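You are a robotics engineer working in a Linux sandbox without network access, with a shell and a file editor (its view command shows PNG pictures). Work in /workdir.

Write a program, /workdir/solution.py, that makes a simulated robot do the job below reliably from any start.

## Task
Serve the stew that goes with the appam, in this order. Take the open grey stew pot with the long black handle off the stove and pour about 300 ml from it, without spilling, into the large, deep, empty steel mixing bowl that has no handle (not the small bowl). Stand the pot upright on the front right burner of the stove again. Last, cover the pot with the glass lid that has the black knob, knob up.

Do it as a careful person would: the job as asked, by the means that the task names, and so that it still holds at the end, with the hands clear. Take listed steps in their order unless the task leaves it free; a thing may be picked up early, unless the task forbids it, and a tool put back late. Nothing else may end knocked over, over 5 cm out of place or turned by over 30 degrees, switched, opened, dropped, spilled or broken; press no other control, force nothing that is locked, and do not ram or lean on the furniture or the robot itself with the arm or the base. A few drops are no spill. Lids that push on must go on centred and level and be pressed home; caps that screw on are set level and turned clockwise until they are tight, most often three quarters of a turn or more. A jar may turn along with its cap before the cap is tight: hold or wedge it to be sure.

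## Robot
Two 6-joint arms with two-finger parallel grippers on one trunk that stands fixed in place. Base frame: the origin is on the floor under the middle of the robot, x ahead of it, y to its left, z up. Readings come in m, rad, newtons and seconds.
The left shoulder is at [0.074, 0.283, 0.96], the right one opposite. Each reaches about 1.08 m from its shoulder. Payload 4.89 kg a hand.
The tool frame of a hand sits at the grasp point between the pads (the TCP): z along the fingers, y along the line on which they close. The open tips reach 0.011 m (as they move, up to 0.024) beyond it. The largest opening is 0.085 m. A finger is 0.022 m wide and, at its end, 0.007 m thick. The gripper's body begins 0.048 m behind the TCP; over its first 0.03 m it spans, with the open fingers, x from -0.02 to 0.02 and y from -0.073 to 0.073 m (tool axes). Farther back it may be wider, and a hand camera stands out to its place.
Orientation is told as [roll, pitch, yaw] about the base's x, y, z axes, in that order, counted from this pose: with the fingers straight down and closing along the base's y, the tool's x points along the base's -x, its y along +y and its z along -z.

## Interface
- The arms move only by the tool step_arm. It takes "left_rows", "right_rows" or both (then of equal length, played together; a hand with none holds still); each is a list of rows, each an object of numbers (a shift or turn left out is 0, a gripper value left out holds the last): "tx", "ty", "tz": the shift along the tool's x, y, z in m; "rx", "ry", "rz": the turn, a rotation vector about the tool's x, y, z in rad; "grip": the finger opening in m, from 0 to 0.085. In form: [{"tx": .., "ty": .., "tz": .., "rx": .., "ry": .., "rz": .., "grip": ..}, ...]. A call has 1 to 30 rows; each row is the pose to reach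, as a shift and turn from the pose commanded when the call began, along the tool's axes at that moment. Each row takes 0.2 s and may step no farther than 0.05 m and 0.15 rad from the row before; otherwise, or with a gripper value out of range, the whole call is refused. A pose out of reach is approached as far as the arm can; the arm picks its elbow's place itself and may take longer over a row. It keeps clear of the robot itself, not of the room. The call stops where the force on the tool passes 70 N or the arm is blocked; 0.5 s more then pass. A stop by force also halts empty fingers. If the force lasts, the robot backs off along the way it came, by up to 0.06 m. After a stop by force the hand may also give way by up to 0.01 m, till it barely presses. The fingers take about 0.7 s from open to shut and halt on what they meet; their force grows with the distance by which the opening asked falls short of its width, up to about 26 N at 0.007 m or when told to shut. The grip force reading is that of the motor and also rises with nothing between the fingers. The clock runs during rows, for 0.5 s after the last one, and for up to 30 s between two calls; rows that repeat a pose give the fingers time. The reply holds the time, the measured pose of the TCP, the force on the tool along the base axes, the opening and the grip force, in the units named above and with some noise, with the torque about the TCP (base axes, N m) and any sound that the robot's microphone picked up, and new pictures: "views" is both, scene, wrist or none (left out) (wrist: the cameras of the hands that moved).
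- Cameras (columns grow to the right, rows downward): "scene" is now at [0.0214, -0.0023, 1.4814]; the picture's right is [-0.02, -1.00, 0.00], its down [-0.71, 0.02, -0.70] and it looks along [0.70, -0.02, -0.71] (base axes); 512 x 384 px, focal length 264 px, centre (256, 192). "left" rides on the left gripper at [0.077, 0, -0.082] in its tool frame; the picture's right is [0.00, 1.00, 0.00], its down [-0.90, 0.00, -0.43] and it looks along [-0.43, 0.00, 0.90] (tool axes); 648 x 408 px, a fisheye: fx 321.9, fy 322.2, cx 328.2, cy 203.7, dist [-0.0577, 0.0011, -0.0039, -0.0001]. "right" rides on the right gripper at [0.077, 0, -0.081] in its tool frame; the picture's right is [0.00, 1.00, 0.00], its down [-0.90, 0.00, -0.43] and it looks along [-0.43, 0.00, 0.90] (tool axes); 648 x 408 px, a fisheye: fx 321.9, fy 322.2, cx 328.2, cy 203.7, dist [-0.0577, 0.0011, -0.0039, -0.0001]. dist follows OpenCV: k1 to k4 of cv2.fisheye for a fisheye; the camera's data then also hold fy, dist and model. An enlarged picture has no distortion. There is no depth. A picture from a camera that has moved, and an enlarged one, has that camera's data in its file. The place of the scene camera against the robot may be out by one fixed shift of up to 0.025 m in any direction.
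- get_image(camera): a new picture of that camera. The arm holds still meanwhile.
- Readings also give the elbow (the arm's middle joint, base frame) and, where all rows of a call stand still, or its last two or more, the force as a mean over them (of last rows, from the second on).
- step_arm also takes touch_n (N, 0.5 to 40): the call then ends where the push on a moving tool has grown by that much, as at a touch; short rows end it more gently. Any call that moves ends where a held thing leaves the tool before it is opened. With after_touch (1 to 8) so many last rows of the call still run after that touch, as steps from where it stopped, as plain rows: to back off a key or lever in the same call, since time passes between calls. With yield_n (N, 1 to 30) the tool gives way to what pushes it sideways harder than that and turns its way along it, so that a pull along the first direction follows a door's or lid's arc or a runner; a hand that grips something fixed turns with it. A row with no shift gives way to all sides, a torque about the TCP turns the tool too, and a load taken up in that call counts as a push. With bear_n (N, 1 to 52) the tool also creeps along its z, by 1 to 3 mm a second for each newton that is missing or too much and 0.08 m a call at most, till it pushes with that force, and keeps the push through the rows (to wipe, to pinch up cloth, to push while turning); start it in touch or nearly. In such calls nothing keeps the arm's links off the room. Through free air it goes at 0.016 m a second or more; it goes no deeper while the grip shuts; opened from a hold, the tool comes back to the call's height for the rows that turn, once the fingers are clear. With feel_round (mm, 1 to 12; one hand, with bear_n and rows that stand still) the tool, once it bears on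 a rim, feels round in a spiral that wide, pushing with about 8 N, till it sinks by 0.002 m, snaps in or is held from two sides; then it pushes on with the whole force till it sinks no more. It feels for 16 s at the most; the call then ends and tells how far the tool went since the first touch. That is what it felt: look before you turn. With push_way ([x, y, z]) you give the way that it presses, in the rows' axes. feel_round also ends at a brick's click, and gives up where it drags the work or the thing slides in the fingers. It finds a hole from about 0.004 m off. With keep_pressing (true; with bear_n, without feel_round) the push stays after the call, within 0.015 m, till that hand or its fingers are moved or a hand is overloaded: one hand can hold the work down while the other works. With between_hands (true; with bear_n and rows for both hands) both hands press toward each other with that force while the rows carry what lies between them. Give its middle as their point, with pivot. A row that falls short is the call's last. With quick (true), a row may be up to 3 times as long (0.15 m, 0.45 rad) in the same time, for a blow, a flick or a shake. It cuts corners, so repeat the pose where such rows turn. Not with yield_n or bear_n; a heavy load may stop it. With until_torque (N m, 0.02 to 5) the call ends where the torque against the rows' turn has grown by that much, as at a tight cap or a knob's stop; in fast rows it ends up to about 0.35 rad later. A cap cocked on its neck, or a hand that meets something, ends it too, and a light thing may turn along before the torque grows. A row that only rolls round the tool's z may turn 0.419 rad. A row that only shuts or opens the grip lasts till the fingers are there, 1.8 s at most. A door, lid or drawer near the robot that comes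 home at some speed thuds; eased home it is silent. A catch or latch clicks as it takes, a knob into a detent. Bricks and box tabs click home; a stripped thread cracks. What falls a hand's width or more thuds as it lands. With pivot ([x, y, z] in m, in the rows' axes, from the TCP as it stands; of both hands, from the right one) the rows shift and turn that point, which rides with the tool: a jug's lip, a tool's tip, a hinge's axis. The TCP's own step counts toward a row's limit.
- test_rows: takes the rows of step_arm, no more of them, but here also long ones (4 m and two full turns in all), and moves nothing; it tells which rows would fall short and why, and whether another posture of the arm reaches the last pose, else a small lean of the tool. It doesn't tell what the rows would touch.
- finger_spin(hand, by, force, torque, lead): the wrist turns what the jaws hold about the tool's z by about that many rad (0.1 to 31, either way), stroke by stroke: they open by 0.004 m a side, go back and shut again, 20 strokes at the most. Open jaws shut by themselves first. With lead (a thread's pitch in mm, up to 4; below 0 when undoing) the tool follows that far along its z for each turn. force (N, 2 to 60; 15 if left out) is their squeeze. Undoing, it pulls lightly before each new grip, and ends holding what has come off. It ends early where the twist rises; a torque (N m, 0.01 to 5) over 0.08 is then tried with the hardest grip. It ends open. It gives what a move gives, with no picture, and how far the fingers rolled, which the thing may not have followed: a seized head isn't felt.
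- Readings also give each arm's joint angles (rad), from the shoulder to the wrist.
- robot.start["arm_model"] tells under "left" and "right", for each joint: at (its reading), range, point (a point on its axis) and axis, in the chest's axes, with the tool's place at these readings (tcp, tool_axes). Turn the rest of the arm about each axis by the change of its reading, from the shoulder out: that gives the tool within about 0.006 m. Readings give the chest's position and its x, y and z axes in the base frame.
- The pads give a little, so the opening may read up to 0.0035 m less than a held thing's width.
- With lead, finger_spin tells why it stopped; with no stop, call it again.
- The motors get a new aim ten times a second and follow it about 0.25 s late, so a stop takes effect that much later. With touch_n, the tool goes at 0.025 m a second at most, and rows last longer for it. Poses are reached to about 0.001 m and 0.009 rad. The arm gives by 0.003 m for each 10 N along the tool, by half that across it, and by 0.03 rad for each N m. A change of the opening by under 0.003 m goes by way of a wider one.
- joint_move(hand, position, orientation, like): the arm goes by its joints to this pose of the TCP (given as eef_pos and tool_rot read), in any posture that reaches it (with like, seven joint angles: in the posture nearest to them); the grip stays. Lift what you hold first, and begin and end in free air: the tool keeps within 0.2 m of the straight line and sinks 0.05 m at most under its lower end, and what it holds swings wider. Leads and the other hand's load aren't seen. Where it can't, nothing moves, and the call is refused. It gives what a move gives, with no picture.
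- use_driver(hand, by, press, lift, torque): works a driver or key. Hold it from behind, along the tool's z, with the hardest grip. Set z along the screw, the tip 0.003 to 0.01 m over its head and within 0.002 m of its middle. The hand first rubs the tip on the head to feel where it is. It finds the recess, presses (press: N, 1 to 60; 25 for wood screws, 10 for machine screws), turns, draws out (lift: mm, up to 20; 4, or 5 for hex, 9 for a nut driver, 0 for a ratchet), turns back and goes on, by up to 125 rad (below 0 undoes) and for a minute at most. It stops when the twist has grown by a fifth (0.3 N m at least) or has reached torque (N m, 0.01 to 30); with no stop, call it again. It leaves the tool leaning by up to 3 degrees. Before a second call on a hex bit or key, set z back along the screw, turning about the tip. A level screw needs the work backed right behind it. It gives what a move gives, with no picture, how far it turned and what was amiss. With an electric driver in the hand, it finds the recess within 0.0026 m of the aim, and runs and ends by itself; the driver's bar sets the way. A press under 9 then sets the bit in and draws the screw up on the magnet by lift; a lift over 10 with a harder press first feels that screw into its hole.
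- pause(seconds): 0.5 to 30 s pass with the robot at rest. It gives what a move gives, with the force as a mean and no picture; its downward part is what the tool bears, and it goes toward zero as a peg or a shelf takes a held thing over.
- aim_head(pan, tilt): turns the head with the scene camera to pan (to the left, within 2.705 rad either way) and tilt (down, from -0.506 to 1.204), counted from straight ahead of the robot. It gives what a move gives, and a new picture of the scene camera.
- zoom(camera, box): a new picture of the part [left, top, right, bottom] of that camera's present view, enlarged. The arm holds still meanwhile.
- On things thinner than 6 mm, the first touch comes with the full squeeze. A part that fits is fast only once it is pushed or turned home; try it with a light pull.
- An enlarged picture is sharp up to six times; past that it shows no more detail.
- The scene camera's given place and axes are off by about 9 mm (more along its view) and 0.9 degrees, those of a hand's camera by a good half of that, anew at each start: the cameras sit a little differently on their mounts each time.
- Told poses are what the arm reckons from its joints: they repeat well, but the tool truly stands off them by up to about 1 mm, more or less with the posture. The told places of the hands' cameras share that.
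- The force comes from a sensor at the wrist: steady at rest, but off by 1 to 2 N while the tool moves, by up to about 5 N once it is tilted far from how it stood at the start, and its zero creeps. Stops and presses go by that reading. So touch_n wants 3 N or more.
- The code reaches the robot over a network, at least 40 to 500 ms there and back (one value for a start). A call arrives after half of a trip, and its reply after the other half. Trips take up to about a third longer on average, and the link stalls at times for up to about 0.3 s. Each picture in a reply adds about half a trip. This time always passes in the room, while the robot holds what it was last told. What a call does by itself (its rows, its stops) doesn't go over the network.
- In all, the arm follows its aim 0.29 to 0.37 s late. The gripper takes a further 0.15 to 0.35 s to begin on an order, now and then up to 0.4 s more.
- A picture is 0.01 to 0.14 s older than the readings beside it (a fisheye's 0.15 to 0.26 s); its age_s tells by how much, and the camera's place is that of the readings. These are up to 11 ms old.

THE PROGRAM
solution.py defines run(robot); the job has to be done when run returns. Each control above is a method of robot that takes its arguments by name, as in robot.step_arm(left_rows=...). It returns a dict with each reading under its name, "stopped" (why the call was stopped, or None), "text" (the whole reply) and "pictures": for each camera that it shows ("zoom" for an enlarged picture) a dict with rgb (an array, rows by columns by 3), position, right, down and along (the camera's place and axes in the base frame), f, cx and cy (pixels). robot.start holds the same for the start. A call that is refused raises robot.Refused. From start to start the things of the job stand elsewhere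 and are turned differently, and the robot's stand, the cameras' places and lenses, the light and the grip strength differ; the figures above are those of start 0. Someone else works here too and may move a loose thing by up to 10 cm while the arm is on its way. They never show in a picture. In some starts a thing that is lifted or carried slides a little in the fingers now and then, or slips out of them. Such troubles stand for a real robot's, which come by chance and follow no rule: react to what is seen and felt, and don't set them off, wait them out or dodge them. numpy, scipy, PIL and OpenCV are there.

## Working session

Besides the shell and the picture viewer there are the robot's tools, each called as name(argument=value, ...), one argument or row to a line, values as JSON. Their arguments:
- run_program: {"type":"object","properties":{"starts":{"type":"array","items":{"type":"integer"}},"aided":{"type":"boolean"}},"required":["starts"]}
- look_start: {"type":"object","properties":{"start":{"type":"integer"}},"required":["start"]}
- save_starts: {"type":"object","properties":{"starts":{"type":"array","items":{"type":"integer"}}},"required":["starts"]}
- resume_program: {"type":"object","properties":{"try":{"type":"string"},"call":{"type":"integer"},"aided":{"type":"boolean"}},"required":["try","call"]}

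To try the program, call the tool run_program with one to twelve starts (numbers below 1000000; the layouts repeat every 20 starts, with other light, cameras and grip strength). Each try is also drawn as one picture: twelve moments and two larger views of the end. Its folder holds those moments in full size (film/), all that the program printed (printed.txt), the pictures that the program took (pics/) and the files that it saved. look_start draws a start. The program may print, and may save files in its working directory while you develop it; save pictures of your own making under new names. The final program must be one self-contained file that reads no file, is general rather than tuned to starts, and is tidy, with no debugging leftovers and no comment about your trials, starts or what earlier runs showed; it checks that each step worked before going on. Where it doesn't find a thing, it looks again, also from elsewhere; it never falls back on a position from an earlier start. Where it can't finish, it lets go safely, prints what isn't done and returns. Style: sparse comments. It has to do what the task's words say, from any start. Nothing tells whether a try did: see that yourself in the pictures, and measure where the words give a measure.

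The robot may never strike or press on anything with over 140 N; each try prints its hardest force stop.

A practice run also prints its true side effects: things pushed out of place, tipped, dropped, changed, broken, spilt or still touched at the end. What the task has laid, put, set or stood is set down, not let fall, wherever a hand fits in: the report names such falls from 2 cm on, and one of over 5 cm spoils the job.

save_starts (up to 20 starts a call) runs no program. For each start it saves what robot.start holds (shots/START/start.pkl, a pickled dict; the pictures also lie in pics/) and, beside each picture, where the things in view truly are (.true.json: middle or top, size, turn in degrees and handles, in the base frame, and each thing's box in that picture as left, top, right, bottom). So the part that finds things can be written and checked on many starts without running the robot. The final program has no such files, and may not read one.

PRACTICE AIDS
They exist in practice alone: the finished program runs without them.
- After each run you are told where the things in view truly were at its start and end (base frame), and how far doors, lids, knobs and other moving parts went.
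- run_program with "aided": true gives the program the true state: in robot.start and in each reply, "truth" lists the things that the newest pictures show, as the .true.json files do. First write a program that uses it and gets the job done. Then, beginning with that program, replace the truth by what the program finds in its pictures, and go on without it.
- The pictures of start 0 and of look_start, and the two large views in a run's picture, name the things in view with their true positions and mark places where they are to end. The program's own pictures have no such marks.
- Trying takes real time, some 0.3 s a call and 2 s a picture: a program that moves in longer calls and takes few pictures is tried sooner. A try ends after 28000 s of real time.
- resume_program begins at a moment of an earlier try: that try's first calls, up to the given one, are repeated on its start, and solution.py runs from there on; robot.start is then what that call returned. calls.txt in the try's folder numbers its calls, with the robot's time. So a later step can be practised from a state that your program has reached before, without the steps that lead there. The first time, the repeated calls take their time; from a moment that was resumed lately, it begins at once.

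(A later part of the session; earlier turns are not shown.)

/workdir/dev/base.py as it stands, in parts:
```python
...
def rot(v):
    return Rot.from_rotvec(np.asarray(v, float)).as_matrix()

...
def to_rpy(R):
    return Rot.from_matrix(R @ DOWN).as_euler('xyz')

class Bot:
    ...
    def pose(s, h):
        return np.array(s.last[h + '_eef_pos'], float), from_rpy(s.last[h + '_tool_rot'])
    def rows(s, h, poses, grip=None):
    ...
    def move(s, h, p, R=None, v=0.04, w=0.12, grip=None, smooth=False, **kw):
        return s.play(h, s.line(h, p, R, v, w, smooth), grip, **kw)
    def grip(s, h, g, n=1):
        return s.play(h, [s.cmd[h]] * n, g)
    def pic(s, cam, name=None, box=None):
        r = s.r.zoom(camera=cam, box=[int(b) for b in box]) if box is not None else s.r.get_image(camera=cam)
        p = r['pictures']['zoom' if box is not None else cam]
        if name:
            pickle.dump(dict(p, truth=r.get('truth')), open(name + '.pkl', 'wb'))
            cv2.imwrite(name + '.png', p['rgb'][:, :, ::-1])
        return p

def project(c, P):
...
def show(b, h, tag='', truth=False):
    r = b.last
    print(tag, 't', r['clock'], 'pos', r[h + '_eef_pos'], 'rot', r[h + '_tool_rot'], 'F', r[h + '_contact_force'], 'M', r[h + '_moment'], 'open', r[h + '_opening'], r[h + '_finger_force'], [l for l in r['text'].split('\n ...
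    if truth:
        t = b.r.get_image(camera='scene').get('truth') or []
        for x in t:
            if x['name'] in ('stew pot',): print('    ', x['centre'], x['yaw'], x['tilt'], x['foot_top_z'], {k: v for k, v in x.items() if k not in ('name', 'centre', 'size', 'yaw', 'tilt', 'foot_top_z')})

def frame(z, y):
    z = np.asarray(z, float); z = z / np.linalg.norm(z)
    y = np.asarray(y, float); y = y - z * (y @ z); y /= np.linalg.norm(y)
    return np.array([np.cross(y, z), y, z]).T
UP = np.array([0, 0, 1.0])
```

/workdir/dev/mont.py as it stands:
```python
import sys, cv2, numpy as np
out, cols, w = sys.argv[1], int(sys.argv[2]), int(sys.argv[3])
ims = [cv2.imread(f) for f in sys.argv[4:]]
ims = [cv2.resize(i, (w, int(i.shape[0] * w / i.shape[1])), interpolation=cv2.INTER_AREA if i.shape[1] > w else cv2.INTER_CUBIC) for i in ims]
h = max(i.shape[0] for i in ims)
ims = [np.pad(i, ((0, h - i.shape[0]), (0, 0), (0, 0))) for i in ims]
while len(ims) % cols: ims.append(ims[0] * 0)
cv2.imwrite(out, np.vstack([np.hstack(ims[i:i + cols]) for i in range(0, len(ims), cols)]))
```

View /workdir/pics/a.png

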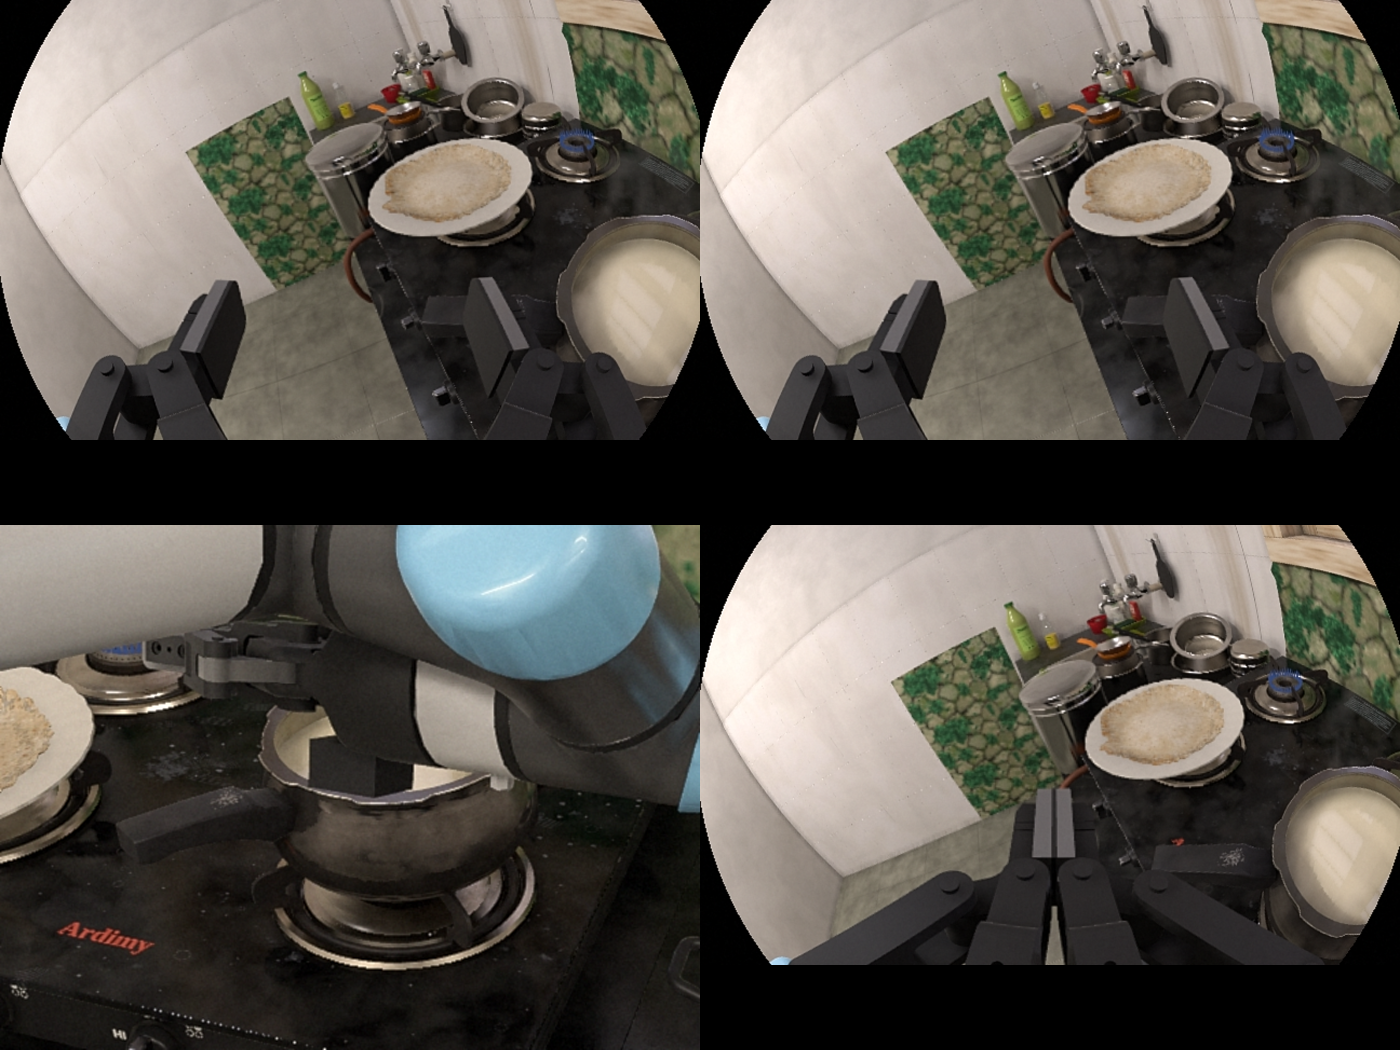

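```bash
cd /workdir; cat >> dev/base.py <<'EOF'

class Kin:
    def __init__(s, start, h):
        m = start['arm_model'][h]
        s.at = np.array(m['at']); s.lim = np.array(m['range'])
        s.pt = np.array(m['point']) + np.array(start['chest position']); s.ax = np.array(m['axis'])
        s.tcp = np.array(m['tcp']) + np.array(start['chest position']); s.R = Rot.from_matrix(np.array(m['tool_axes']).T).as_matrix()
        s.free = [0, 1, 3, 4, 5, 6]
    def fk(s, q, full=False):
        R = np.eye(3); t = np.zeros(3); pts = []; axs = []
        for i in s.free:
            pts.append(R @ s.pt[i] + t); axs.append(R @ s.ax[i])
            A = rot(s.ax[i] * (q[i] - s.at[i]))
            t = t + R @ (s.pt[i] - A @ s.pt[i]); R = R @ A
        p = R @ s.tcp + t
        return (p, R @ s.R, np.array(pts), np.array(axs)) if full else (p, R @ s.R)
    def ik(s, p, R, q):
        q = np.array(q, float)
        for _ in range(100):
            p1, R1, pts, axs = s.fk(q, True)
            e = np.r_[p - p1, 0.3 * Rot.from_matrix(R @ R1.T).as_rotvec()]
            if np.linalg.norm(e) < 1e-4: return q
            J = np.vstack([np.cross(axs, p1 - pts).T, 0.3 * axs.T])
            dq = J.T @ np.linalg.solve(J @ J.T + 1e-4 * np.eye(6), e)
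            q[s.free] += dq * min(1, 0.3 / np.abs(dq).max())
            q = np.clip(q, s.lim[:, 0], s.lim[:, 1])
        return None
EOF
python3 - <<'EOF'
import sys; sys.path.insert(0,'/workdir/dev')
from base import *
st=pickle.load(open('/workdir/shots/0/start.pkl','rb'))
K=Kin(st,'left')
print(K.fk([0.323, 0.284, 0.0, 1.58, 1.014, 2.943, -1.084]))
for psi in (0,15):
  for dx in (-.05,.05):
    for dy in (-.1,0):
        C = np.array([0.777+dx, 0.343+dy, 0]); a = np.radians(146.4); d = np.array([np.cos(a), np.sin(a), 0]); 
        d2=rot(-UP*np.radians(psi))@d
        z = np.cross(UP, -d2)
        ph = np.radians(45); y = d2 * np.cos(ph) + UP * np.sin(ph); R=frame(z,y)
        for back in (0,0.06):
            p = C + d * 0.152 + UP * 1.016-back*z
            for q6 in (-2,0,2):
                q=K.ik(p,R,[0,0,0,1.9,0.3,-2.5,q6])
                if q is not None: print(psi,dx,dy,back,q,K.fk(q,True)[2][3:,2]); break
            else: print(psi,dx,dy,back,None)
EOF
```

```text
(array([0.5904, 0.3515, 1.1481]), array([[ 0.3799,  0.9091,  0.1707],
       [ 0.0566, -0.207 ,  0.9767],
       [ 0.9233, -0.3614, -0.1301]]))
0 -0.05 -0.1 0 [ 0.3569  0.4089  0.      1.8015  0.6403 -2.9121  2.3556] [1.116 1.116 1.016]
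0 -0.05 -0.1 0.06 None
0 -0.05 0 0 [ 0.1445  0.305   0.      1.9554  0.6898 -2.6996  2.3561] [1.116 1.116 1.016]
0 -0.05 0 0.06 [ 0.275   0.2959  0.      1.9682  0.6937 -2.8301  2.3559] [1.116 1.116 1.016]
0 0.05 -0.1 0 [ 0.2961  0.5795  0.      1.5255  0.5347 -2.8512  2.3558] [1.116 1.116 1.016]
0 0.05 -0.1 0.06 [ 0.3984  0.5783  0.      1.5277  0.5366 -2.9535  2.3549] [1.116 1.116 1.016]
0 0.05 0 0 [ 0.1172  0.4907  0.      1.6723  0.5925 -2.6723  2.3561] [1.116 1.116 1.016]
0 0.05 0 0.06 [ 0.2226  0.4708  0.      1.7043  0.6047 -2.7778  2.356 ] [1.116 1.116 1.016]
15 -0.05 -0.1 0 [ 0.3041  0.2812  0.      1.9888  0.6992 -2.5974  2.3563] [1.116  1.1161 1.016 ]
15 -0.05 -0.1 0.06 [ 0.4331  0.2606  0.      2.0171  0.7066 -2.7265  2.3566] [1.1161 1.1161 1.0161]
15 -0.05 0 0 [ 0.0524  0.1772  0.      2.1268  0.7333 -2.3457  2.3561] [1.116 1.116 1.016]
15 -0.05 0 0.06 [ 0.1783  0.1285  0.      2.1864  0.7441 -2.4716  2.3562] [1.116 1.116 1.016]
15 0.05 -0.1 0 [ 0.2454  0.4533  0.      1.7322  0.6148 -2.5387  2.3562] [1.116  1.1161 1.016 ]
15 0.05 -0.1 0.06 [ 0.3481  0.4189  0.      1.786   0.6341 -2.6415  2.3563] [1.1161 1.1161 1.0161]
15 0.05 0 0 [ 0.0411  0.3721  0.      1.8572  0.6587 -2.3345  2.3561] [1.116 1.116 1.016]
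15 0.05 0 0.06 [ 0.1379  0.317   0.      1.9382  0.6845 -2.4312  2.3562] [1.116 1.116 1.016]
```

```bash
cd /workdir; cat >> dev/base.py <<'EOF'

def jmove(b, K, h, q):
    p, R = K.fk(q)
    b.last = b.r.joint_move(hand=h, position=[float(v) for v in p], orientation=[float(v) for v in to_rpy(R)], like=[float(v) for v in q])
    b.cmd[h] = (p, R)
    print('jmove', np.array(q), b.last[h + '_joint angles'], b.last['clock'], b.last['stopped'])
def jpath(b, K, h, q1, n):
    q0 = np.array(b.last[h + '_joint angles'])
    for k in range(1, n + 1):
        jmove(b, K, h, q0 + (q1 - q0) * k / n)
EOF
cat > dev/e4.py <<'EOF'
def run(robot):
    b = Bot(robot); K = Kin(robot.start, 'left')
    b.move('right', [0.35, -0.4, 1.25])
    robot.aim_head(pan=0.3, tilt=0.65)
    C = np.array([0.777, 0.343, 0]); a = np.radians(146.4); d = np.array([np.cos(a), np.sin(a), 0])
    d2 = rot(-UP * np.radians(0)) @ d
    z = np.cross(UP, -d2)
    ph = np.radians(45)
    y = d2 * np.cos(ph) + UP * np.sin(ph)
    R = frame(z, y)
    if R[2, 0] < 0: R = frame(z, -y)
    p = C + d * 0.152 + UP * 1.016
    q = K.ik(p - 0.06 * z + 0.15 * UP, R, [0, 0, 0, 1.9, 0.3, -2.5, 2])
    q0 = np.array(b.last['left_joint angles'])
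    for u in np.linspace(0, 1, 7): print(K.fk(q0 + (q - q0) * u)[0])
    try: jmove(b, K, 'left', q)
    except robot.Refused as e:
        print(e); jpath(b, K, 'left', q, 3)
    b.move('left', p - 0.06 * z, R, grip=0.08)
    b.pic('left', 'pre')
    b.last = robot.pause(seconds=1); show(b, 'left', 'pre')
    b.move('left', p, R, v=0.01, touch_n=5)
    show(b, 'left', 'at')
    b.pic('left', 'at')
    b.grip('left', 0, 2)
    b.last = robot.pause(seconds=1); show(b, 'left', 'grip', True)
    for k in range(8):
        b.move('left', p + UP * 0.005 * (k + 1), v=0.002)
        b.last = robot.pause(seconds=0.5); show(b, 'left', f'up{k}', True)
    c = b.pic('scene'); u = project(c, [0.72, 0.38, 1.02])
    b.pic('scene', 'held', [u[0] - 64, u[1] - 48, u[0] + 64, u[1] + 48])
    b.pic('left', 'heldl')
    b.last = robot.pause(seconds=20); show(b, 'left', 'wait', True)
    b.move('left', p, v=0.004)
    show(b, 'left', 'down', True)
    b.grip('left', 0.08)
    b.move('left', p - 0.06 * z)
EOF
cat dev/base.py dev/e4.py > solution.py
```

```text
(no output)
```

run_program(
  starts=[0],
  aided=true,
)

```text
start 0: the program crashed; ended at 9 s after 5 calls; force stops 0; side effects: none; picture: runs/006_start0/film.png
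truly, at the start (base frame, m): stew pot middle [0.743, 0.354, 0.985], turned -90.0 degrees; steel mixing bowl middle [0.545, 0.046, 0.847], turned 88.0 degrees; large glass lid middle [0.531, -0.365, 0.829], turned -78.0 degrees; front right burner knob middle [0.616, 0.34, 0.854], turned to 0.0 degrees (shut 0.0, open 150.0)
truly, at the end (base frame, m): stew pot middle [0.743, 0.354, 0.985], turned -90.0 degrees; steel mixing bowl middle [0.545, 0.046, 0.847], turned 88.0 degrees; large glass lid middle [0.531, -0.365, 0.829], turned -78.0 degrees
truly, parts that move: front right burner knob turns from 0 (shut) to 150 (open) degrees: 0 at the start, 0 to 0 on the way, 0 at the end
[0.4555 0.327  1.2533]
[0.447  0.1425 1.2631]
[0.489  0.0403 1.3547]
[0.5986 0.0494 1.4189]
[0.7077 0.1459 1.3823]
[0.7244 0.276  1.2675]
[0.6172 0.3771 1.166 ]
it found no way there; nothing moved
jmove [ 0.0121 -0.0682  0.      1.5255  0.9335  0.1135 -0.3316] [0.012, -0.068, 0.0, 1.525, 0.939, 0.117, -0.325] 8.1 None
Traceback (most recent call last):
  File "solution.py", line 166, in run
    try: jmove(b, K, 'left', q)
         ~~~~~^^^^^^^^^^^^^^^^^
  File "solution.py", line 144, in jmove
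    b.last = b.r.joint_move(hand=h, position=[float(v) for v in p], orientation=[float(v) for v in to_rpy(R)], like=[float(v) for v in q])
             ~~~~~~~~~~~~~~^^^^^^^^^^^^^^^^^^^^^^^^^^^^^^^^^^^^^^^^^^^^^^^^^^^^^^^^^^^^^^^^^^^^^^^^^^^^^^^^^^^^^^^^^^^^^^^^^^^^^^^^^^^^^^^
Refused: it found no way there; nothing moved

During handling of the above exception, another exception occurred:

Traceback (most recent call last):
  File "solution.py", line 168, in run
    print(e); jpath(b, K, 'left', q, 3)
              ~~~~~^^^^^^^^^^^^^^^^^^^^
  File "solution.py", line 150, in jpath
    jmove(b, K, h, q0 + (q1 - q0) * k / n)
    ~~~~~^^^^^^^^^^^^^^^^^^^^^^^^^^^^^^^^^
  File "solution.py", line 144, in jmove
    b.last = b.r.joint_move(hand=h, position=[float(v) for v in p], orientation=[float(v) for v in to_rpy(R)], like=[float(v) for v in q])
             ~~~~~~~~~~~~~~^^^^^^^^^^^^^^^^^^^^^^^^^^^^^^^^^^^^^^^^^^^^^^^^^^^^^^^^^^^^^^^^^^^^^^^^^^^^^^^^^^^^^^^^^^^^^^^^^^^^^^^^^^^^^^^
Refused: it found no way there; nothing moved
```

```bash
cd /workdir/runs/006_start0; cat printed.txt | head -16| cut -c1-300; python3 /workdir/dev/mont.py /workdir/pics/a.png 2 600 pre.png at.png held.png heldl.png
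```

```text
[0.4555 0.327  1.2533]
[0.447  0.1425 1.2631]
[0.489  0.0403 1.3547]
[0.5986 0.0494 1.4189]
[0.7077 0.1459 1.3823]
[0.7244 0.276  1.2675]
[0.6172 0.3771 1.166 ]
it found no way there; nothing moved
jmove [ 0.0121 -0.0682  0.      1.5255  0.9335  0.1135 -0.3316] [0.012, -0.068, 0.0, 1.525, 0.939, 0.117, -0.325] 8.1 None
Traceback (most recent call last):
  File "solution.py", line 166, in run
    try: jmove(b, K, 'left', q)
         ~~~~~^^^^^^^^^^^^^^^^^
  File "solution.py", line 144, in jmove
    b.last = b.r.joint_move(hand=h, position=[float(v) for v in p], orientation=[float(v) for v in to_rpy(R)], like=[float(v) for v in q])
[ WARN:0@0.048] global loadsave.cpp:275 findDecoder imread_('at.png'): can't open/read file: check file path/integrity
[ WARN:0@0.048] global loadsave.cpp:275 findDecoder imread_('held.png'): can't open/read file: check file path/integrity
[ WARN:0@0.048] global loadsave.cpp:275 findDecoder imread_('heldl.png'): can't open/read file: check file path/integrity
Traceback (most recent call last):
  File "/workdir/dev/mont.py", line 4, in <module>
    ims = [cv2.resize(i, (w, int(i.shape[0] * w / i.shape[1])), interpolation=cv2.INTER_AREA if i.shape[1] > w else cv2.INTER_CUBIC) for i in ims]
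                                 ^^^^^^^
AttributeError: 'NoneType' object has no attribute 'shape'
```

View /workdir/pics/a.png

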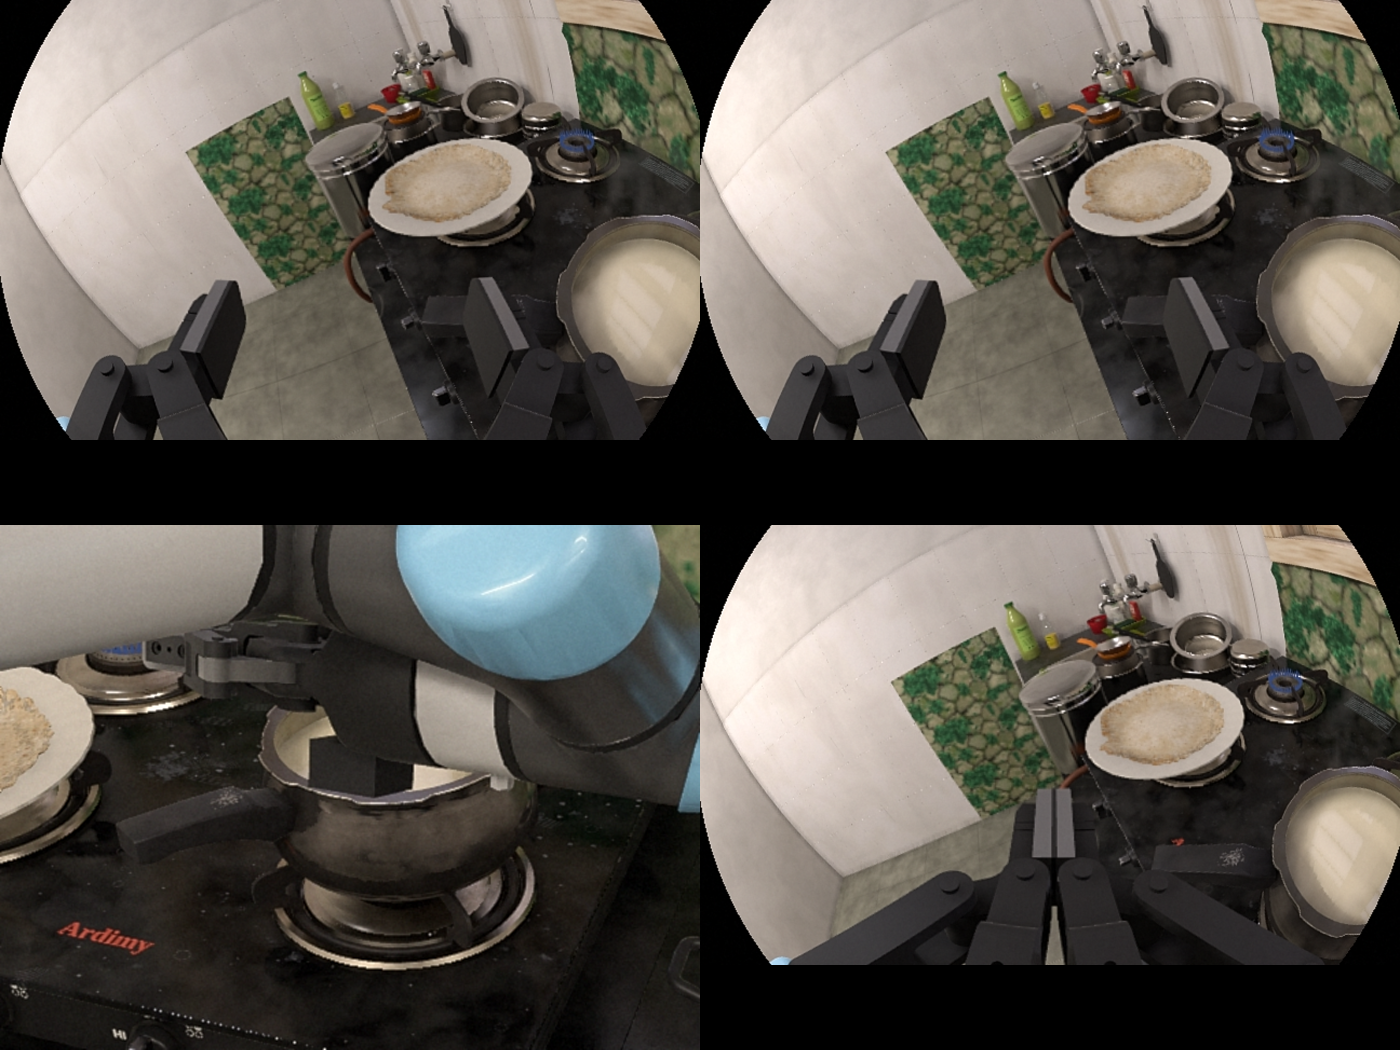

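```bash
cd /workdir; cat > dev/e5.py <<'EOF'
def run(robot):
    b = Bot(robot); K = Kin(robot.start, 'left')
    b.move('right', [0.35, -0.45, 1.25])
    def tryq(q):
        try: jmove(b, K, 'left', np.array(q, float)); return True
        except robot.Refused as e: print('refused', q, K.fk(np.array(q, float))[0], e); return False
    for q in ([-0.1, -0.1, 0, 1.6, 1.3, 0.6, -0.3], [-0.1, -0.1, 0, 1.6, 1.0, 0.25, -0.3], [-0.1, -0.1, 0, 1.6, 0.8, -0.25, -0.3], [-0.1, -0.1, 0, 1.6, 0.4, -0.25, -0.3],
              [-0.1, -0.1, 0, 1.6, 0.0, -0.5, -0.3], [-0.1, -0.1, 0, 1.6, 0.0, -1.0, -0.3], [-0.1, -0.1, 0, 1.6, 0.0, -1.6, -0.5], [0.1, 0, 0, 1.6, 0.0, -2.2, -0.7], [0.2, 0.1, 0, 1.6, 0.13, -2.7, -0.78]):
        tryq(q)
    b.pic('scene', 's')
EOF
cat dev/base.py dev/e5.py > solution.py
```

```text
(no output)
```

run_program(
  starts=[0],
  aided=true,
)

```text
start 0: the program ran to its end; ended at 19 s after 11 calls; force stops 0; side effects: none; picture: runs/007_start0/film.png
truly, at the start (base frame, m): stew pot middle [0.743, 0.354, 0.985], turned -90.0 degrees; steel mixing bowl middle [0.545, 0.046, 0.847], turned 88.0 degrees; large glass lid middle [0.531, -0.365, 0.829], turned -78.0 degrees; front right burner knob middle [0.616, 0.34, 0.854], turned to 0.0 degrees (shut 0.0, open 150.0)
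truly, at the end (base frame, m): stew pot middle [0.743, 0.354, 0.985], turned -90.0 degrees; steel mixing bowl middle [0.545, 0.046, 0.847], turned 88.0 degrees; large glass lid middle [0.531, -0.365, 0.829], turned -78.0 degrees; pan support middle [0.792, 0.35, 0.917], turned -44.0 degrees; burner head middle [0.792, 0.35, 0.909], turned 48.0 degrees; front right burner knob middle [0.616, 0.34, 0.854], turned to 0.0 degrees (shut 0.0, open 150.0); back right burner knob middle [0.616, 0.46, 0.854], turned to 0.0 degrees (shut 0.0, open 150.0)
truly, parts that move: front right burner knob turns from 0 (shut) to 150 (open) degrees: 0 at the start, 0 to 0 on the way, 0 at the end; back right burner knob turns from 0 (shut) to 150 (open) degrees: 0 at the start, 0 to 0 on the way, 0 at the end
jmove [-0.1 -0.1  0.   1.6  1.3  0.6 -0.3] [-0.099, -0.099, 0.0, 1.6, 1.304, 0.602, -0.298] 5.3 None
jmove [-0.1  -0.1   0.    1.6   1.    0.25 -0.3 ] [-0.101, -0.101, 0.0, 1.6, 1.005, 0.251, -0.293] 6.9 None
jmove [-0.1  -0.1   0.    1.6   0.8  -0.25 -0.3 ] [-0.099, -0.098, 0.0, 1.597, 0.792, -0.251, -0.302] 8.7 None
jmove [-0.1  -0.1   0.    1.6   0.4  -0.25 -0.3 ] [-0.099, -0.101, 0.0, 1.602, 0.403, -0.251, -0.297] 10.3 None
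jmove [-0.1 -0.1  0.   1.6  0.  -0.5 -0.3] [-0.101, -0.103, 0.0, 1.606, 0.012, -0.499, -0.29] 12.0 None
jmove [-0.1 -0.1  0.   1.6  0.  -1.  -0.3] [-0.101, -0.099, 0.0, 1.595, -0.007, -0.995, -0.302] 13.8 None
jmove [-0.1 -0.1  0.   1.6  0.  -1.6 -0.5] [-0.101, -0.101, 0.0, 1.602, 0.003, -1.595, -0.496] 15.7 None
jmove [ 0.1  0.   0.   1.6  0.  -2.2 -0.7] [0.101, 0.002, 0.0, 1.6, 0.007, -2.203, -0.703] 17.5 None
refused [0.2, 0.1, 0, 1.6, 0.13, -2.7, -0.78] [0.6011 0.3969 1.2325] it found no way there; nothing moved
```

```bash
cd /workdir; cat runs/007_start0/calls.txt; cat > dev/e5.py <<'EOF'
def run(robot):
    b = Bot(robot); K = Kin(robot.start, 'left') if 'arm_model' in robot.start else None
    print(robot.start.keys())
    C = np.array([0.777, 0.343, 0]); a = np.radians(146.4); d = np.array([np.cos(a), np.sin(a), 0])
    for off in ([0, 0, 0], [-0.05, -0.1, 0], [0.05, -0.1, 0], [-0.05, 0, 0]):
      for psi in (0, 10, 20, 30):
        for sg in (1, -1):
            d2 = rot(-UP * np.radians(psi)) @ d
            z = np.cross(UP, -d2)
            ph = np.radians(45)
            y = d2 * np.cos(ph) + UP * np.sin(ph)
            R = frame(z, -sg * y)
            p = C + off + d * 0.152 + UP * 1.016
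            mid = [(b.cmd['left'][0], b.cmd['left'][1] @ rot([0, 0, -1.5]))] if sg < 0 else []
            print(off, psi, sg, robot.test_rows(left_rows=b.rows('left', mid + [(p - 0.06 * z + 0.15 * UP, R), (p - 0.06 * z, R), (p, R)]))['text'])
EOF
cat dev/base.py dev/e5.py > solution.py
```

```text
1 3.0 s step_arm
2 5.3 s joint_move
3 6.9 s joint_move
4 8.7 s joint_move
5 10.3 s joint_move
6 12.0 s joint_move
7 13.8 s joint_move
8 15.7 s joint_move
9 17.5 s joint_move
10 18.4 s get_image
```

resume_program(
  try="007_start0",
  call=9,
  aided=true,
)

```text
start 0: the program ran to its end; ended at 30 s after 32 calls; force stops 0; side effects: none; picture: runs/008_start0/film.png
truly, at the start (base frame, m): stew pot middle [0.743, 0.354, 0.985], turned -90.0 degrees; steel mixing bowl middle [0.545, 0.046, 0.847], turned 88.0 degrees; large glass lid middle [0.531, -0.365, 0.829], turned -78.0 degrees; front right burner knob middle [0.616, 0.34, 0.854], turned to 0.0 degrees (shut 0.0, open 150.0)
truly, at the end (base frame, m): stew pot middle [0.743, 0.354, 0.985], turned -90.0 degrees; steel mixing bowl middle [0.545, 0.046, 0.847], turned 88.0 degrees; large glass lid middle [0.531, -0.365, 0.829], turned -78.0 degrees; pan support middle [0.792, 0.35, 0.917], turned -44.0 degrees; burner head middle [0.792, 0.35, 0.909], turned 48.0 degrees; front right burner knob middle [0.616, 0.34, 0.854], turned to 0.0 degrees (shut 0.0, open 150.0); back right burner knob middle [0.616, 0.46, 0.854], turned to 0.0 degrees (shut 0.0, open 150.0)
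truly, parts that move: front right burner knob turns from 0 (shut) to 150 (open) degrees: 0 at the start, 0 to 0 on the way, 0 at the end; back right burner knob turns from 0 (shut) to 150 (open) degrees: 0 at the start, 0 to 0 on the way, 0 at the end
last pose)
[-0.05, -0.1, 0] 10 -1 left hand would fall short: row 2, 3, 4 (row 2: the arm would meet the robot's body; short by 0.064 m and 0.646 rad; another posture of the arm reaches the last pose)
[-0.05, -0.1, 0] 20 1 left hand would fall short: row 1, 2, 3 (row 1: the arm would meet the robot's body; short by 0.022 m and 0.017 rad; another posture of the arm reaches the last pose)
[-0.05, -0.1, 0] 20 -1 left hand would fall short: row 2, 3, 4 (row 2: the arm would meet the robot's body; short by 0.021 m and 0.209 rad; another posture of the arm reaches the last pose)
[-0.05, -0.1, 0] 30 1 every row is in reach
[-0.05, -0.1, 0] 30 -1 every row is in reach
[0.05, -0.1, 0] 0 1 left hand would fall short: row 1, 2, 3 (row 1: the arm would meet the robot's body; short by 0.078 m and 0.262 rad; another posture of the arm reaches the last pose)
[0.05, -0.1, 0] 0 -1 left hand would fall short: row 2, 3, 4 (row 2: the arm would meet the robot's body; short by 0.063 m and 0.75 rad; another posture of the arm reaches the last pose)
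[0.05, -0.1, 0] 10 1 left hand would fall short: row 1, 2, 3 (row 1: the arm would meet the robot's body; short by 0.052 m and 0.105 rad; another posture of the arm reaches the last pose)
[0.05, -0.1, 0] 10 -1 left hand would fall short: row 2, 3, 4 (row 2: the arm would meet the robot's body; short by 0.049 m and 0.593 rad; another posture of the arm reaches the last pose)
[0.05, -0.1, 0] 20 1 every row is in reach
[0.05, -0.1, 0] 20 -1 every row is in reach
[0.05, -0.1, 0] 30 1 every row is in reach
[0.05, -0.1, 0] 30 -1 every row is in reach
[-0.05, 0, 0] 0 1 left hand would fall short: row 1, 2, 3 (row 1: the arm would meet the robot's body; short by 0.057 m and 0.209 rad; another posture of the arm reaches the last pose)
[-0.05, 0, 0] 0 -1 left hand would fall short: row 2, 3, 4 (row 2: the arm would meet the robot's body; short by 0.05 m and 0.663 rad; another posture of the arm reaches the last pose)
[-0.05, 0, 0] 10 1 left hand would fall short: row 1, 2, 3 (row 1: the arm would meet the robot's body; short by 0.018 m and 0.035 rad; another posture of the arm reaches the last pose)
[-0.05, 0, 0] 10 -1 left hand would fall short: row 2, 3 (row 2: the arm would meet the robot's body; short by 0.025 m and 0.297 rad; another posture of the arm reaches the last pose)
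[-0.05, 0, 0] 20 1 every row is in reach
[-0.05, 0, 0] 20 -1 every row is in reach
[-0.05, 0, 0] 30 1 every row is in reach
[-0.05, 0, 0] 30 -1 every row is in reach
```

```bash
cd /workdir; cat > dev/e4.py <<'EOF'
def run(robot):
    b = Bot(robot); K = Kin(robot.start, 'left')
    robot.aim_head(pan=0.3, tilt=0.65)
    C = np.array([0.777, 0.343, 0]); a = np.radians(146.4); d = np.array([np.cos(a), np.sin(a), 0])
    d2 = rot(-UP * np.radians(22)) @ d
    z = np.cross(UP, -d2)
    ph = np.radians(48)
    y = d2 * np.cos(ph) + UP * np.sin(ph)
    R = frame(z, -y)
    p = C + d * 0.150 + UP * 1.016
    b.move('left', p - 0.06 * z + 0.1 * UP, R, grip=0.08)
    b.move('left', p - 0.06 * z, R, grip=0.08)
    b.pic('left', 'pre')
    b.last = robot.pause(seconds=1); show(b, 'left', 'pre')
    b.move('left', p, R, v=0.01, touch_n=5)
    show(b, 'left', 'at')
    b.pic('left', 'at')
    b.grip('left', 0, 2)
    b.last = robot.pause(seconds=1); show(b, 'left', 'grip', True)
    for k in range(8):
        b.move('left', p + UP * 0.005 * (k + 1), v=0.002)
        b.last = robot.pause(seconds=0.5); show(b, 'left', f'up{k}', True)
    c = b.pic('scene'); u = project(c, [0.72, 0.38, 1.02])
    b.pic('scene', 'held', [u[0] - 64, u[1] - 48, u[0] + 64, u[1] + 48])
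    b.pic('left', 'heldl')
    b.last = robot.pause(seconds=20); show(b, 'left', 'wait', True)
    b.move('left', p, v=0.004)
    show(b, 'left', 'down', True)
    b.grip('left', 0.08)
    b.move('left', p - 0.06 * z)
EOF
cat dev/base.py dev/e4.py > solution.py
```

```text
(no output)
```

resume_program(
  try="007_start0",
  call=9,
  aided=true,
)

```text
start 0: the program ran to its end; ended at 96 s after 43 calls; force stops 0; side effects: spilled 165 ml or g; appam pan was pushed out of place; something was spilt; picture: runs/009_start0/film.png
truly, at the start (base frame, m): stew pot middle [0.743, 0.354, 0.985], turned -90.0 degrees; steel mixing bowl middle [0.545, 0.046, 0.847], turned 88.0 degrees; large glass lid middle [0.531, -0.365, 0.829], turned -78.0 degrees; front right burner knob middle [0.616, 0.34, 0.854], turned to 0.0 degrees (shut 0.0, open 150.0)
truly, at the end (base frame, m): stew pot middle [0.705, 0.122, 0.867], turned -101.0 degrees; steel mixing bowl middle [0.545, 0.046, 0.847], turned 88.0 degrees; front right burner top [0.792, 0.35, 0.941], turned -90.0 degrees; large glass lid middle [0.531, -0.365, 0.829], turned -78.0 degrees; front right burner knob middle [0.616, 0.34, 0.854], turned to 0.0 degrees (shut 0.0, open 150.0); back right burner knob middle [0.616, 0.46, 0.854], turned to 0.0 degrees (shut 0.0, open 150.0); pan support middle [0.793, 0.35, 0.917], turned -43.0 degrees; burner head middle [0.792, 0.35, 0.909], turned 48.0 degrees; back left burner knob middle [0.616, 0.59, 0.854], turned to 150.0 degrees (shut 0.0, open 150.0); front left burner knob middle [0.616, 0.71, 0.854], turned to 0.0 degrees (shut 0.0, open 150.0); fluted dinner plate middle [0.758, 0.721, 0.949], turned -90.0 degrees; appam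 pancake middle [0.756, 0.725, 0.948]; pan support middle [0.792, 0.7, 0.916], turned -70.0 degrees; burner head middle [0.792, 0.7, 0.909], turned -30.0 degrees; pan support middle [1.027, 0.35, 0.916], turned -60.0 degrees; burner head middle [1.027, 0.35, 0.909], turned 0.0 degrees
truly, parts that move: front right burner knob turns from 0 (shut) to 150 (open) degrees: 0 at the start, 0 to 0 on the way, 0 at the end; back right burner knob turns from 0 (shut) to 150 (open) degrees: 0 at the start, 0 to 0 on the way, 0 at the end; back left burner knob turns from 0 (shut) to 150 (open) degrees: 150 at the start, 150 to 150 on the way, 150 at the end; front left burner knob turns from 0 (shut) to 150 (open) degrees: 0 at the start, 0 to 0 on the way, 0 at the end
pre t 25.4 pos [0.6017, 0.3926, 1.0162] rot [-1.566, 0.737, 2.178] F [-1.1, 0.2, 1.8] M [-0.17, 0.25, -0.2] open 0.0802 0.0 []
at t 28.9 pos [0.6518, 0.4259, 1.0163] rot [-1.566, 0.737, 2.178] F [-1.1, 0.3, 0.6] M [-0.08, 0.13, -0.21] open 0.0802 0.0 []
grip t 33.9 pos [0.6506, 0.4265, 1.0136] rot [-1.543, 0.691, 2.189] F [-3.8, 1.6, 0.9] M [0.69, 1.28, -0.16] open 0.0493 23.2 []
     [0.745, 0.354, 0.985] -91.0 2 [0.934, 1.036] {}
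up0 t 37.4 pos [0.6516, 0.4264, 1.0173] rot [-1.529, 0.672, 2.196] F [0.3, -0.6, -16.4] M [1.04, 2.04, -0.21] open 0.0493 23.7 []
     [0.745, 0.354, 0.986] -91.0 1 [0.938, 1.033] {}
up1 t 41.1 pos [0.6514, 0.4266, 1.0213] rot [-1.527, 0.661, 2.198] F [-1.0, 0.4, -17.7] M [1.24, 2.26, -0.26] open 0.05 24.4 []
     [0.745, 0.355, 0.987] -91.0 1 [0.94, 1.035] {}
up2 t 44.6 pos [0.6519, 0.4267, 1.026] rot [-1.527, 0.658, 2.199] F [-0.9, 0.6, -18.6] M [1.37, 2.31, -0.18] open 0.0513 26.0 []
     [0.745, 0.354, 0.989] -91.0 2 [0.938, 1.04] {}
up3 t 48.7 pos [0.6511, 0.4266, 1.0335] rot [-1.541, 0.696, 2.19] F [-1.1, 0.3, -20.2] M [1.62, 2.66, -0.21] open 0.0571 25.8 []
     [0.743, 0.351, 0.992] -92.0 4 [0.935, 1.049] {}
up4 t 53.0 pos [0.6525, 0.4263, 1.048] rot [-1.609, 0.794, 2.14] F [-2.2, 0.7, -3.4] M [0.02, 0.3, -0.11] open 0.0415 4.6 []
     [0.756, 0.341, 0.995] -93.0 10 [0.928, 1.061] {}
stopped stopped in row 3 (left hand): the held thing left the tool; the commanded pose is now the measured one
up5 t 56.4 pos [0.6516, 0.4256, 1.0469] rot [-1.571, 0.736, 2.171] F [-1.0, 0.6, 0.8] M [-0.09, 0.14, -0.24] open 0.0 20.4 []
     [0.706, 0.123, 0.867] -101.0 6 [0.804, 0.929] {}
up6 t 60.9 pos [0.652, 0.4266, 1.0481] rot [-1.571, 0.736, 2.171] F [-1.0, 0.4, 0.8] M [-0.09, 0.15, -0.21] open 0.0 20.6 []
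     [0.706, 0.122, 0.867] -101.0 6 [0.804, 0.929] {}
up7 t 64.5 pos [0.6522, 0.4266, 1.0532] rot [-1.571, 0.737, 2.169] F [-1.3, -0.3, 0.7] M [-0.1, 0.15, -0.17] open 0.0 20.9 []
     [0.706, 0.122, 0.867] -101.0 6 [0.804, 0.929] {}
wait t 87.6 pos [0.6522, 0.4266, 1.0533] rot [-1.571, 0.737, 2.169] F [-0.9, -0.1, 1.1] M [-0.12, 0.19, -0.16] open 0.0 20.9 []
     [0.706, 0.122, 0.867] -101.0 6 [0.804, 0.929] {}
down t 91.3 pos [0.6522, 0.4268, 1.0138] rot [-1.573, 0.737, 2.169] F [-0.8, 0.4, 1.5] M [-0.13, 0.23, -0.2] open 0.0 20.9 []
     [0.706, 0.122, 0.867] -101.0 6 [0.804, 0.929] {}
```

```bash
cd /workdir/runs/009_start0; cat printed.txt | head -8| cut -c1-300; python3 /workdir/dev/mont.py /workdir/pics/a.png 2 600 pre.png at.png held.png heldl.png
```

```text
pre t 25.4 pos [0.6017, 0.3926, 1.0162] rot [-1.566, 0.737, 2.178] F [-1.1, 0.2, 1.8] M [-0.17, 0.25, -0.2] open 0.0802 0.0 []
at t 28.9 pos [0.6518, 0.4259, 1.0163] rot [-1.566, 0.737, 2.178] F [-1.1, 0.3, 0.6] M [-0.08, 0.13, -0.21] open 0.0802 0.0 []
grip t 33.9 pos [0.6506, 0.4265, 1.0136] rot [-1.543, 0.691, 2.189] F [-3.8, 1.6, 0.9] M [0.69, 1.28, -0.16] open 0.0493 23.2 []
     [0.745, 0.354, 0.985] -91.0 2 [0.934, 1.036] {}
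up0 t 37.4 pos [0.6516, 0.4264, 1.0173] rot [-1.529, 0.672, 2.196] F [0.3, -0.6, -16.4] M [1.04, 2.04, -0.21] open 0.0493 23.7 []
     [0.745, 0.354, 0.986] -91.0 1 [0.938, 1.033] {}
up1 t 41.1 pos [0.6514, 0.4266, 1.0213] rot [-1.527, 0.661, 2.198] F [-1.0, 0.4, -17.7] M [1.24, 2.26, -0.26] open 0.05 24.4 []
     [0.745, 0.355, 0.987] -91.0 1 [0.94, 1.035] {}
```

View /workdir/pics/a.png

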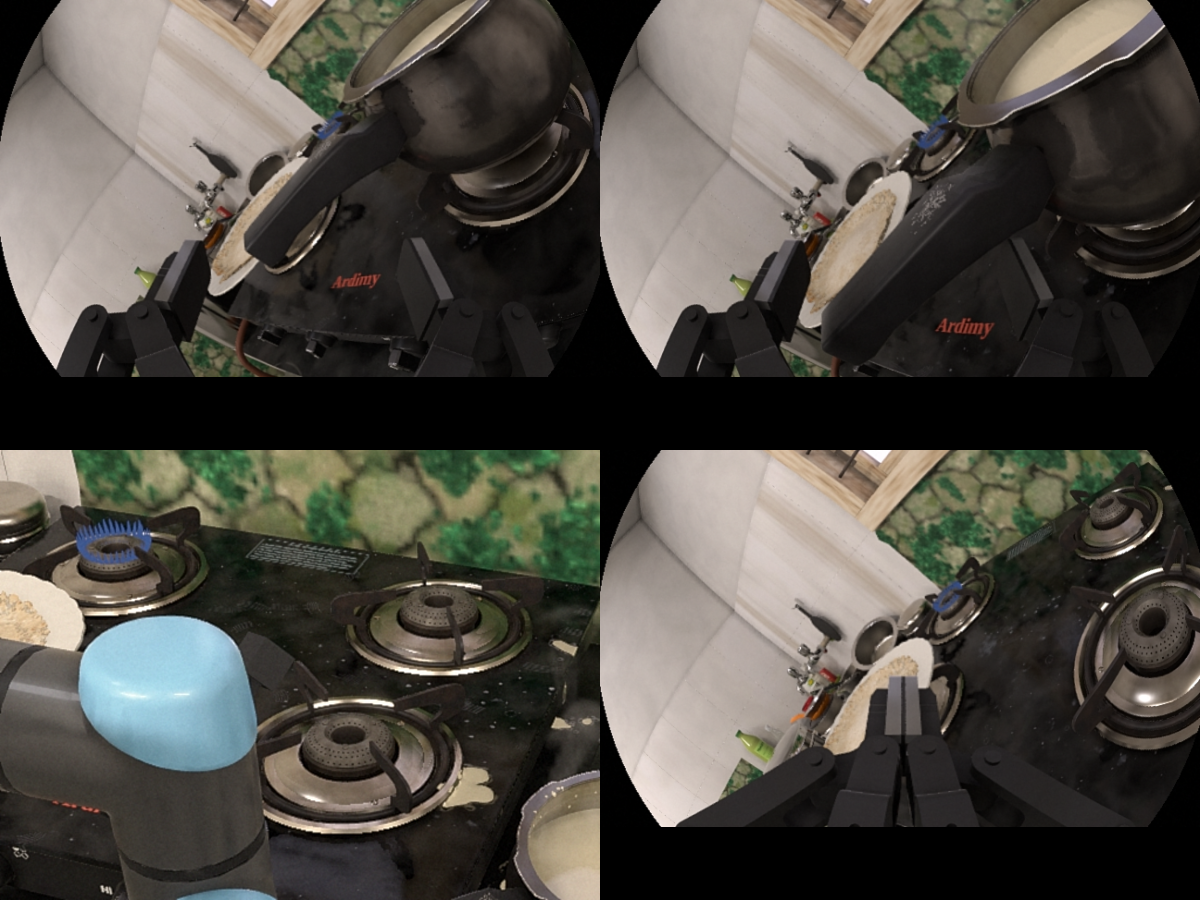

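```bash
cd /workdir; cat >> dev/base.py <<'EOF'

def pot_truth(b):
    t = b.r.get_image(camera='left').get('truth') or []
    t = [x for x in t if x['name'] == 'stew pot']
    if not t: t = [x for x in b.r.get_image(camera='scene')['truth'] if x['name'] == 'stew pot']
    t = t[0]
    A = rot(UP * np.radians(t['yaw'] + 90))
    C = np.array(t['centre']) + A @ np.array([0.034, -0.011, 0]); C[2] = 0
    a = np.radians(146.4 + t['yaw'] + 90)
    return C, np.array([np.cos(a), np.sin(a), 0]), t
EOF
cat > dev/e6.py <<'EOF'
def trial(b, name, r, h, phi, psi, depth):
    robot = b.r
    C, d, t = pot_truth(b)
    print('==', name, r, h, phi, psi, depth, t['centre'], t['yaw'])
    d2 = rot(-UP * np.radians(psi)) @ d
    z = np.cross(UP, -d2); side = np.cross(UP, -d)
    ph = np.radians(phi)
    R = frame(z, -(d2 * np.cos(ph) + UP * np.sin(ph)))
    R0 = frame(z, -(d2 * np.cos(ph + 0.25) + UP * np.sin(ph + 0.25)))
    p = C + d * r + UP * h + depth * z
    out = p + 0.10 * d + 0.004 * UP
    b.move('left', out, R0, grip=0.085)
    f0 = np.array(robot.pause(seconds=1)['left_mean force']); m0 = np.array(b.last['left_moment'])
    b.move('left', p + 0.03 * d + 0.004 * UP, v=0.02)
    b.move('left', p, v=0.01, touch_n=5)
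    b.move('left', p, R, touch_n=8)
    def log(tag):
        r = b.last = robot.pause(seconds=0.6)
        F = np.array(r['left_mean force']) - f0; M = np.array(r['left_moment']) - m0
        t = pot_truth(b)[2]
        pm, Rm = b.pose('left')
        print(tag, 'F d,s,z', np.round([F @ d, F @ side, F[2]], 1), 'M', np.round([M @ d, M @ side, M[2]], 2), 'D', r['left_opening'], r['left_finger_force'], 'sag', np.round(np.degrees(Rot.from_matrix(Rm @ R.T).as_rotvec() @ np.array([d, side, UP]).T), 1), 'dz', round(pm[2] - h, 4), t['centre'], t['yaw'], t['tilt'], t['foot_top_z'])
        return r['left_opening']
    log('at')
    b.grip('left', 0, 2)
    D0 = log('grip')
    b.pic('left', name + 'a')
    for k, (dz, da) in enumerate([(0.004, 0.03), (0.008, 0.06), (0.011, 0.08), (0.014, 0.10), (0.018, 0.11), (0.024, 0.11), (0.03, 0.11)]):
        b.move('left', p + UP * dz, rot(-side * da) @ R, v=0.002, w=0.01)
        if log(k) > D0 + 0.005: break
    else:
        robot.pause(seconds=10); log('wait')
    b.pic('left', name + 'b')
    b.move('left', p + 0.003 * UP, rot(-side * 0.02) @ R, v=0.004, w=0.02)
    b.grip('left', 0.085)
    b.move('left', p + 0.003 * UP, R0)
    b.move('left', out, v=0.02)

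def run(robot):
    b = Bot(robot)
    C, d, t = pot_truth(b)
    d2 = rot(-UP * np.radians(20)) @ d
    b.move('left', C + d * 0.25 + UP * 1.12, frame(np.cross(UP, -d2), -(d2 * 0.5 + UP * 0.86)), grip=0.085)
    trial(b, 'A', 0.138, 1.012, 44, 6, -0.003)
    trial(b, 'B', 0.138, 1.012, 44, 18, -0.003)
    trial(b, 'C', 0.146, 1.014, 40, 6, -0.003)
EOF
cat dev/base.py dev/e6.py > solution.py
```

```text
(no output)
```

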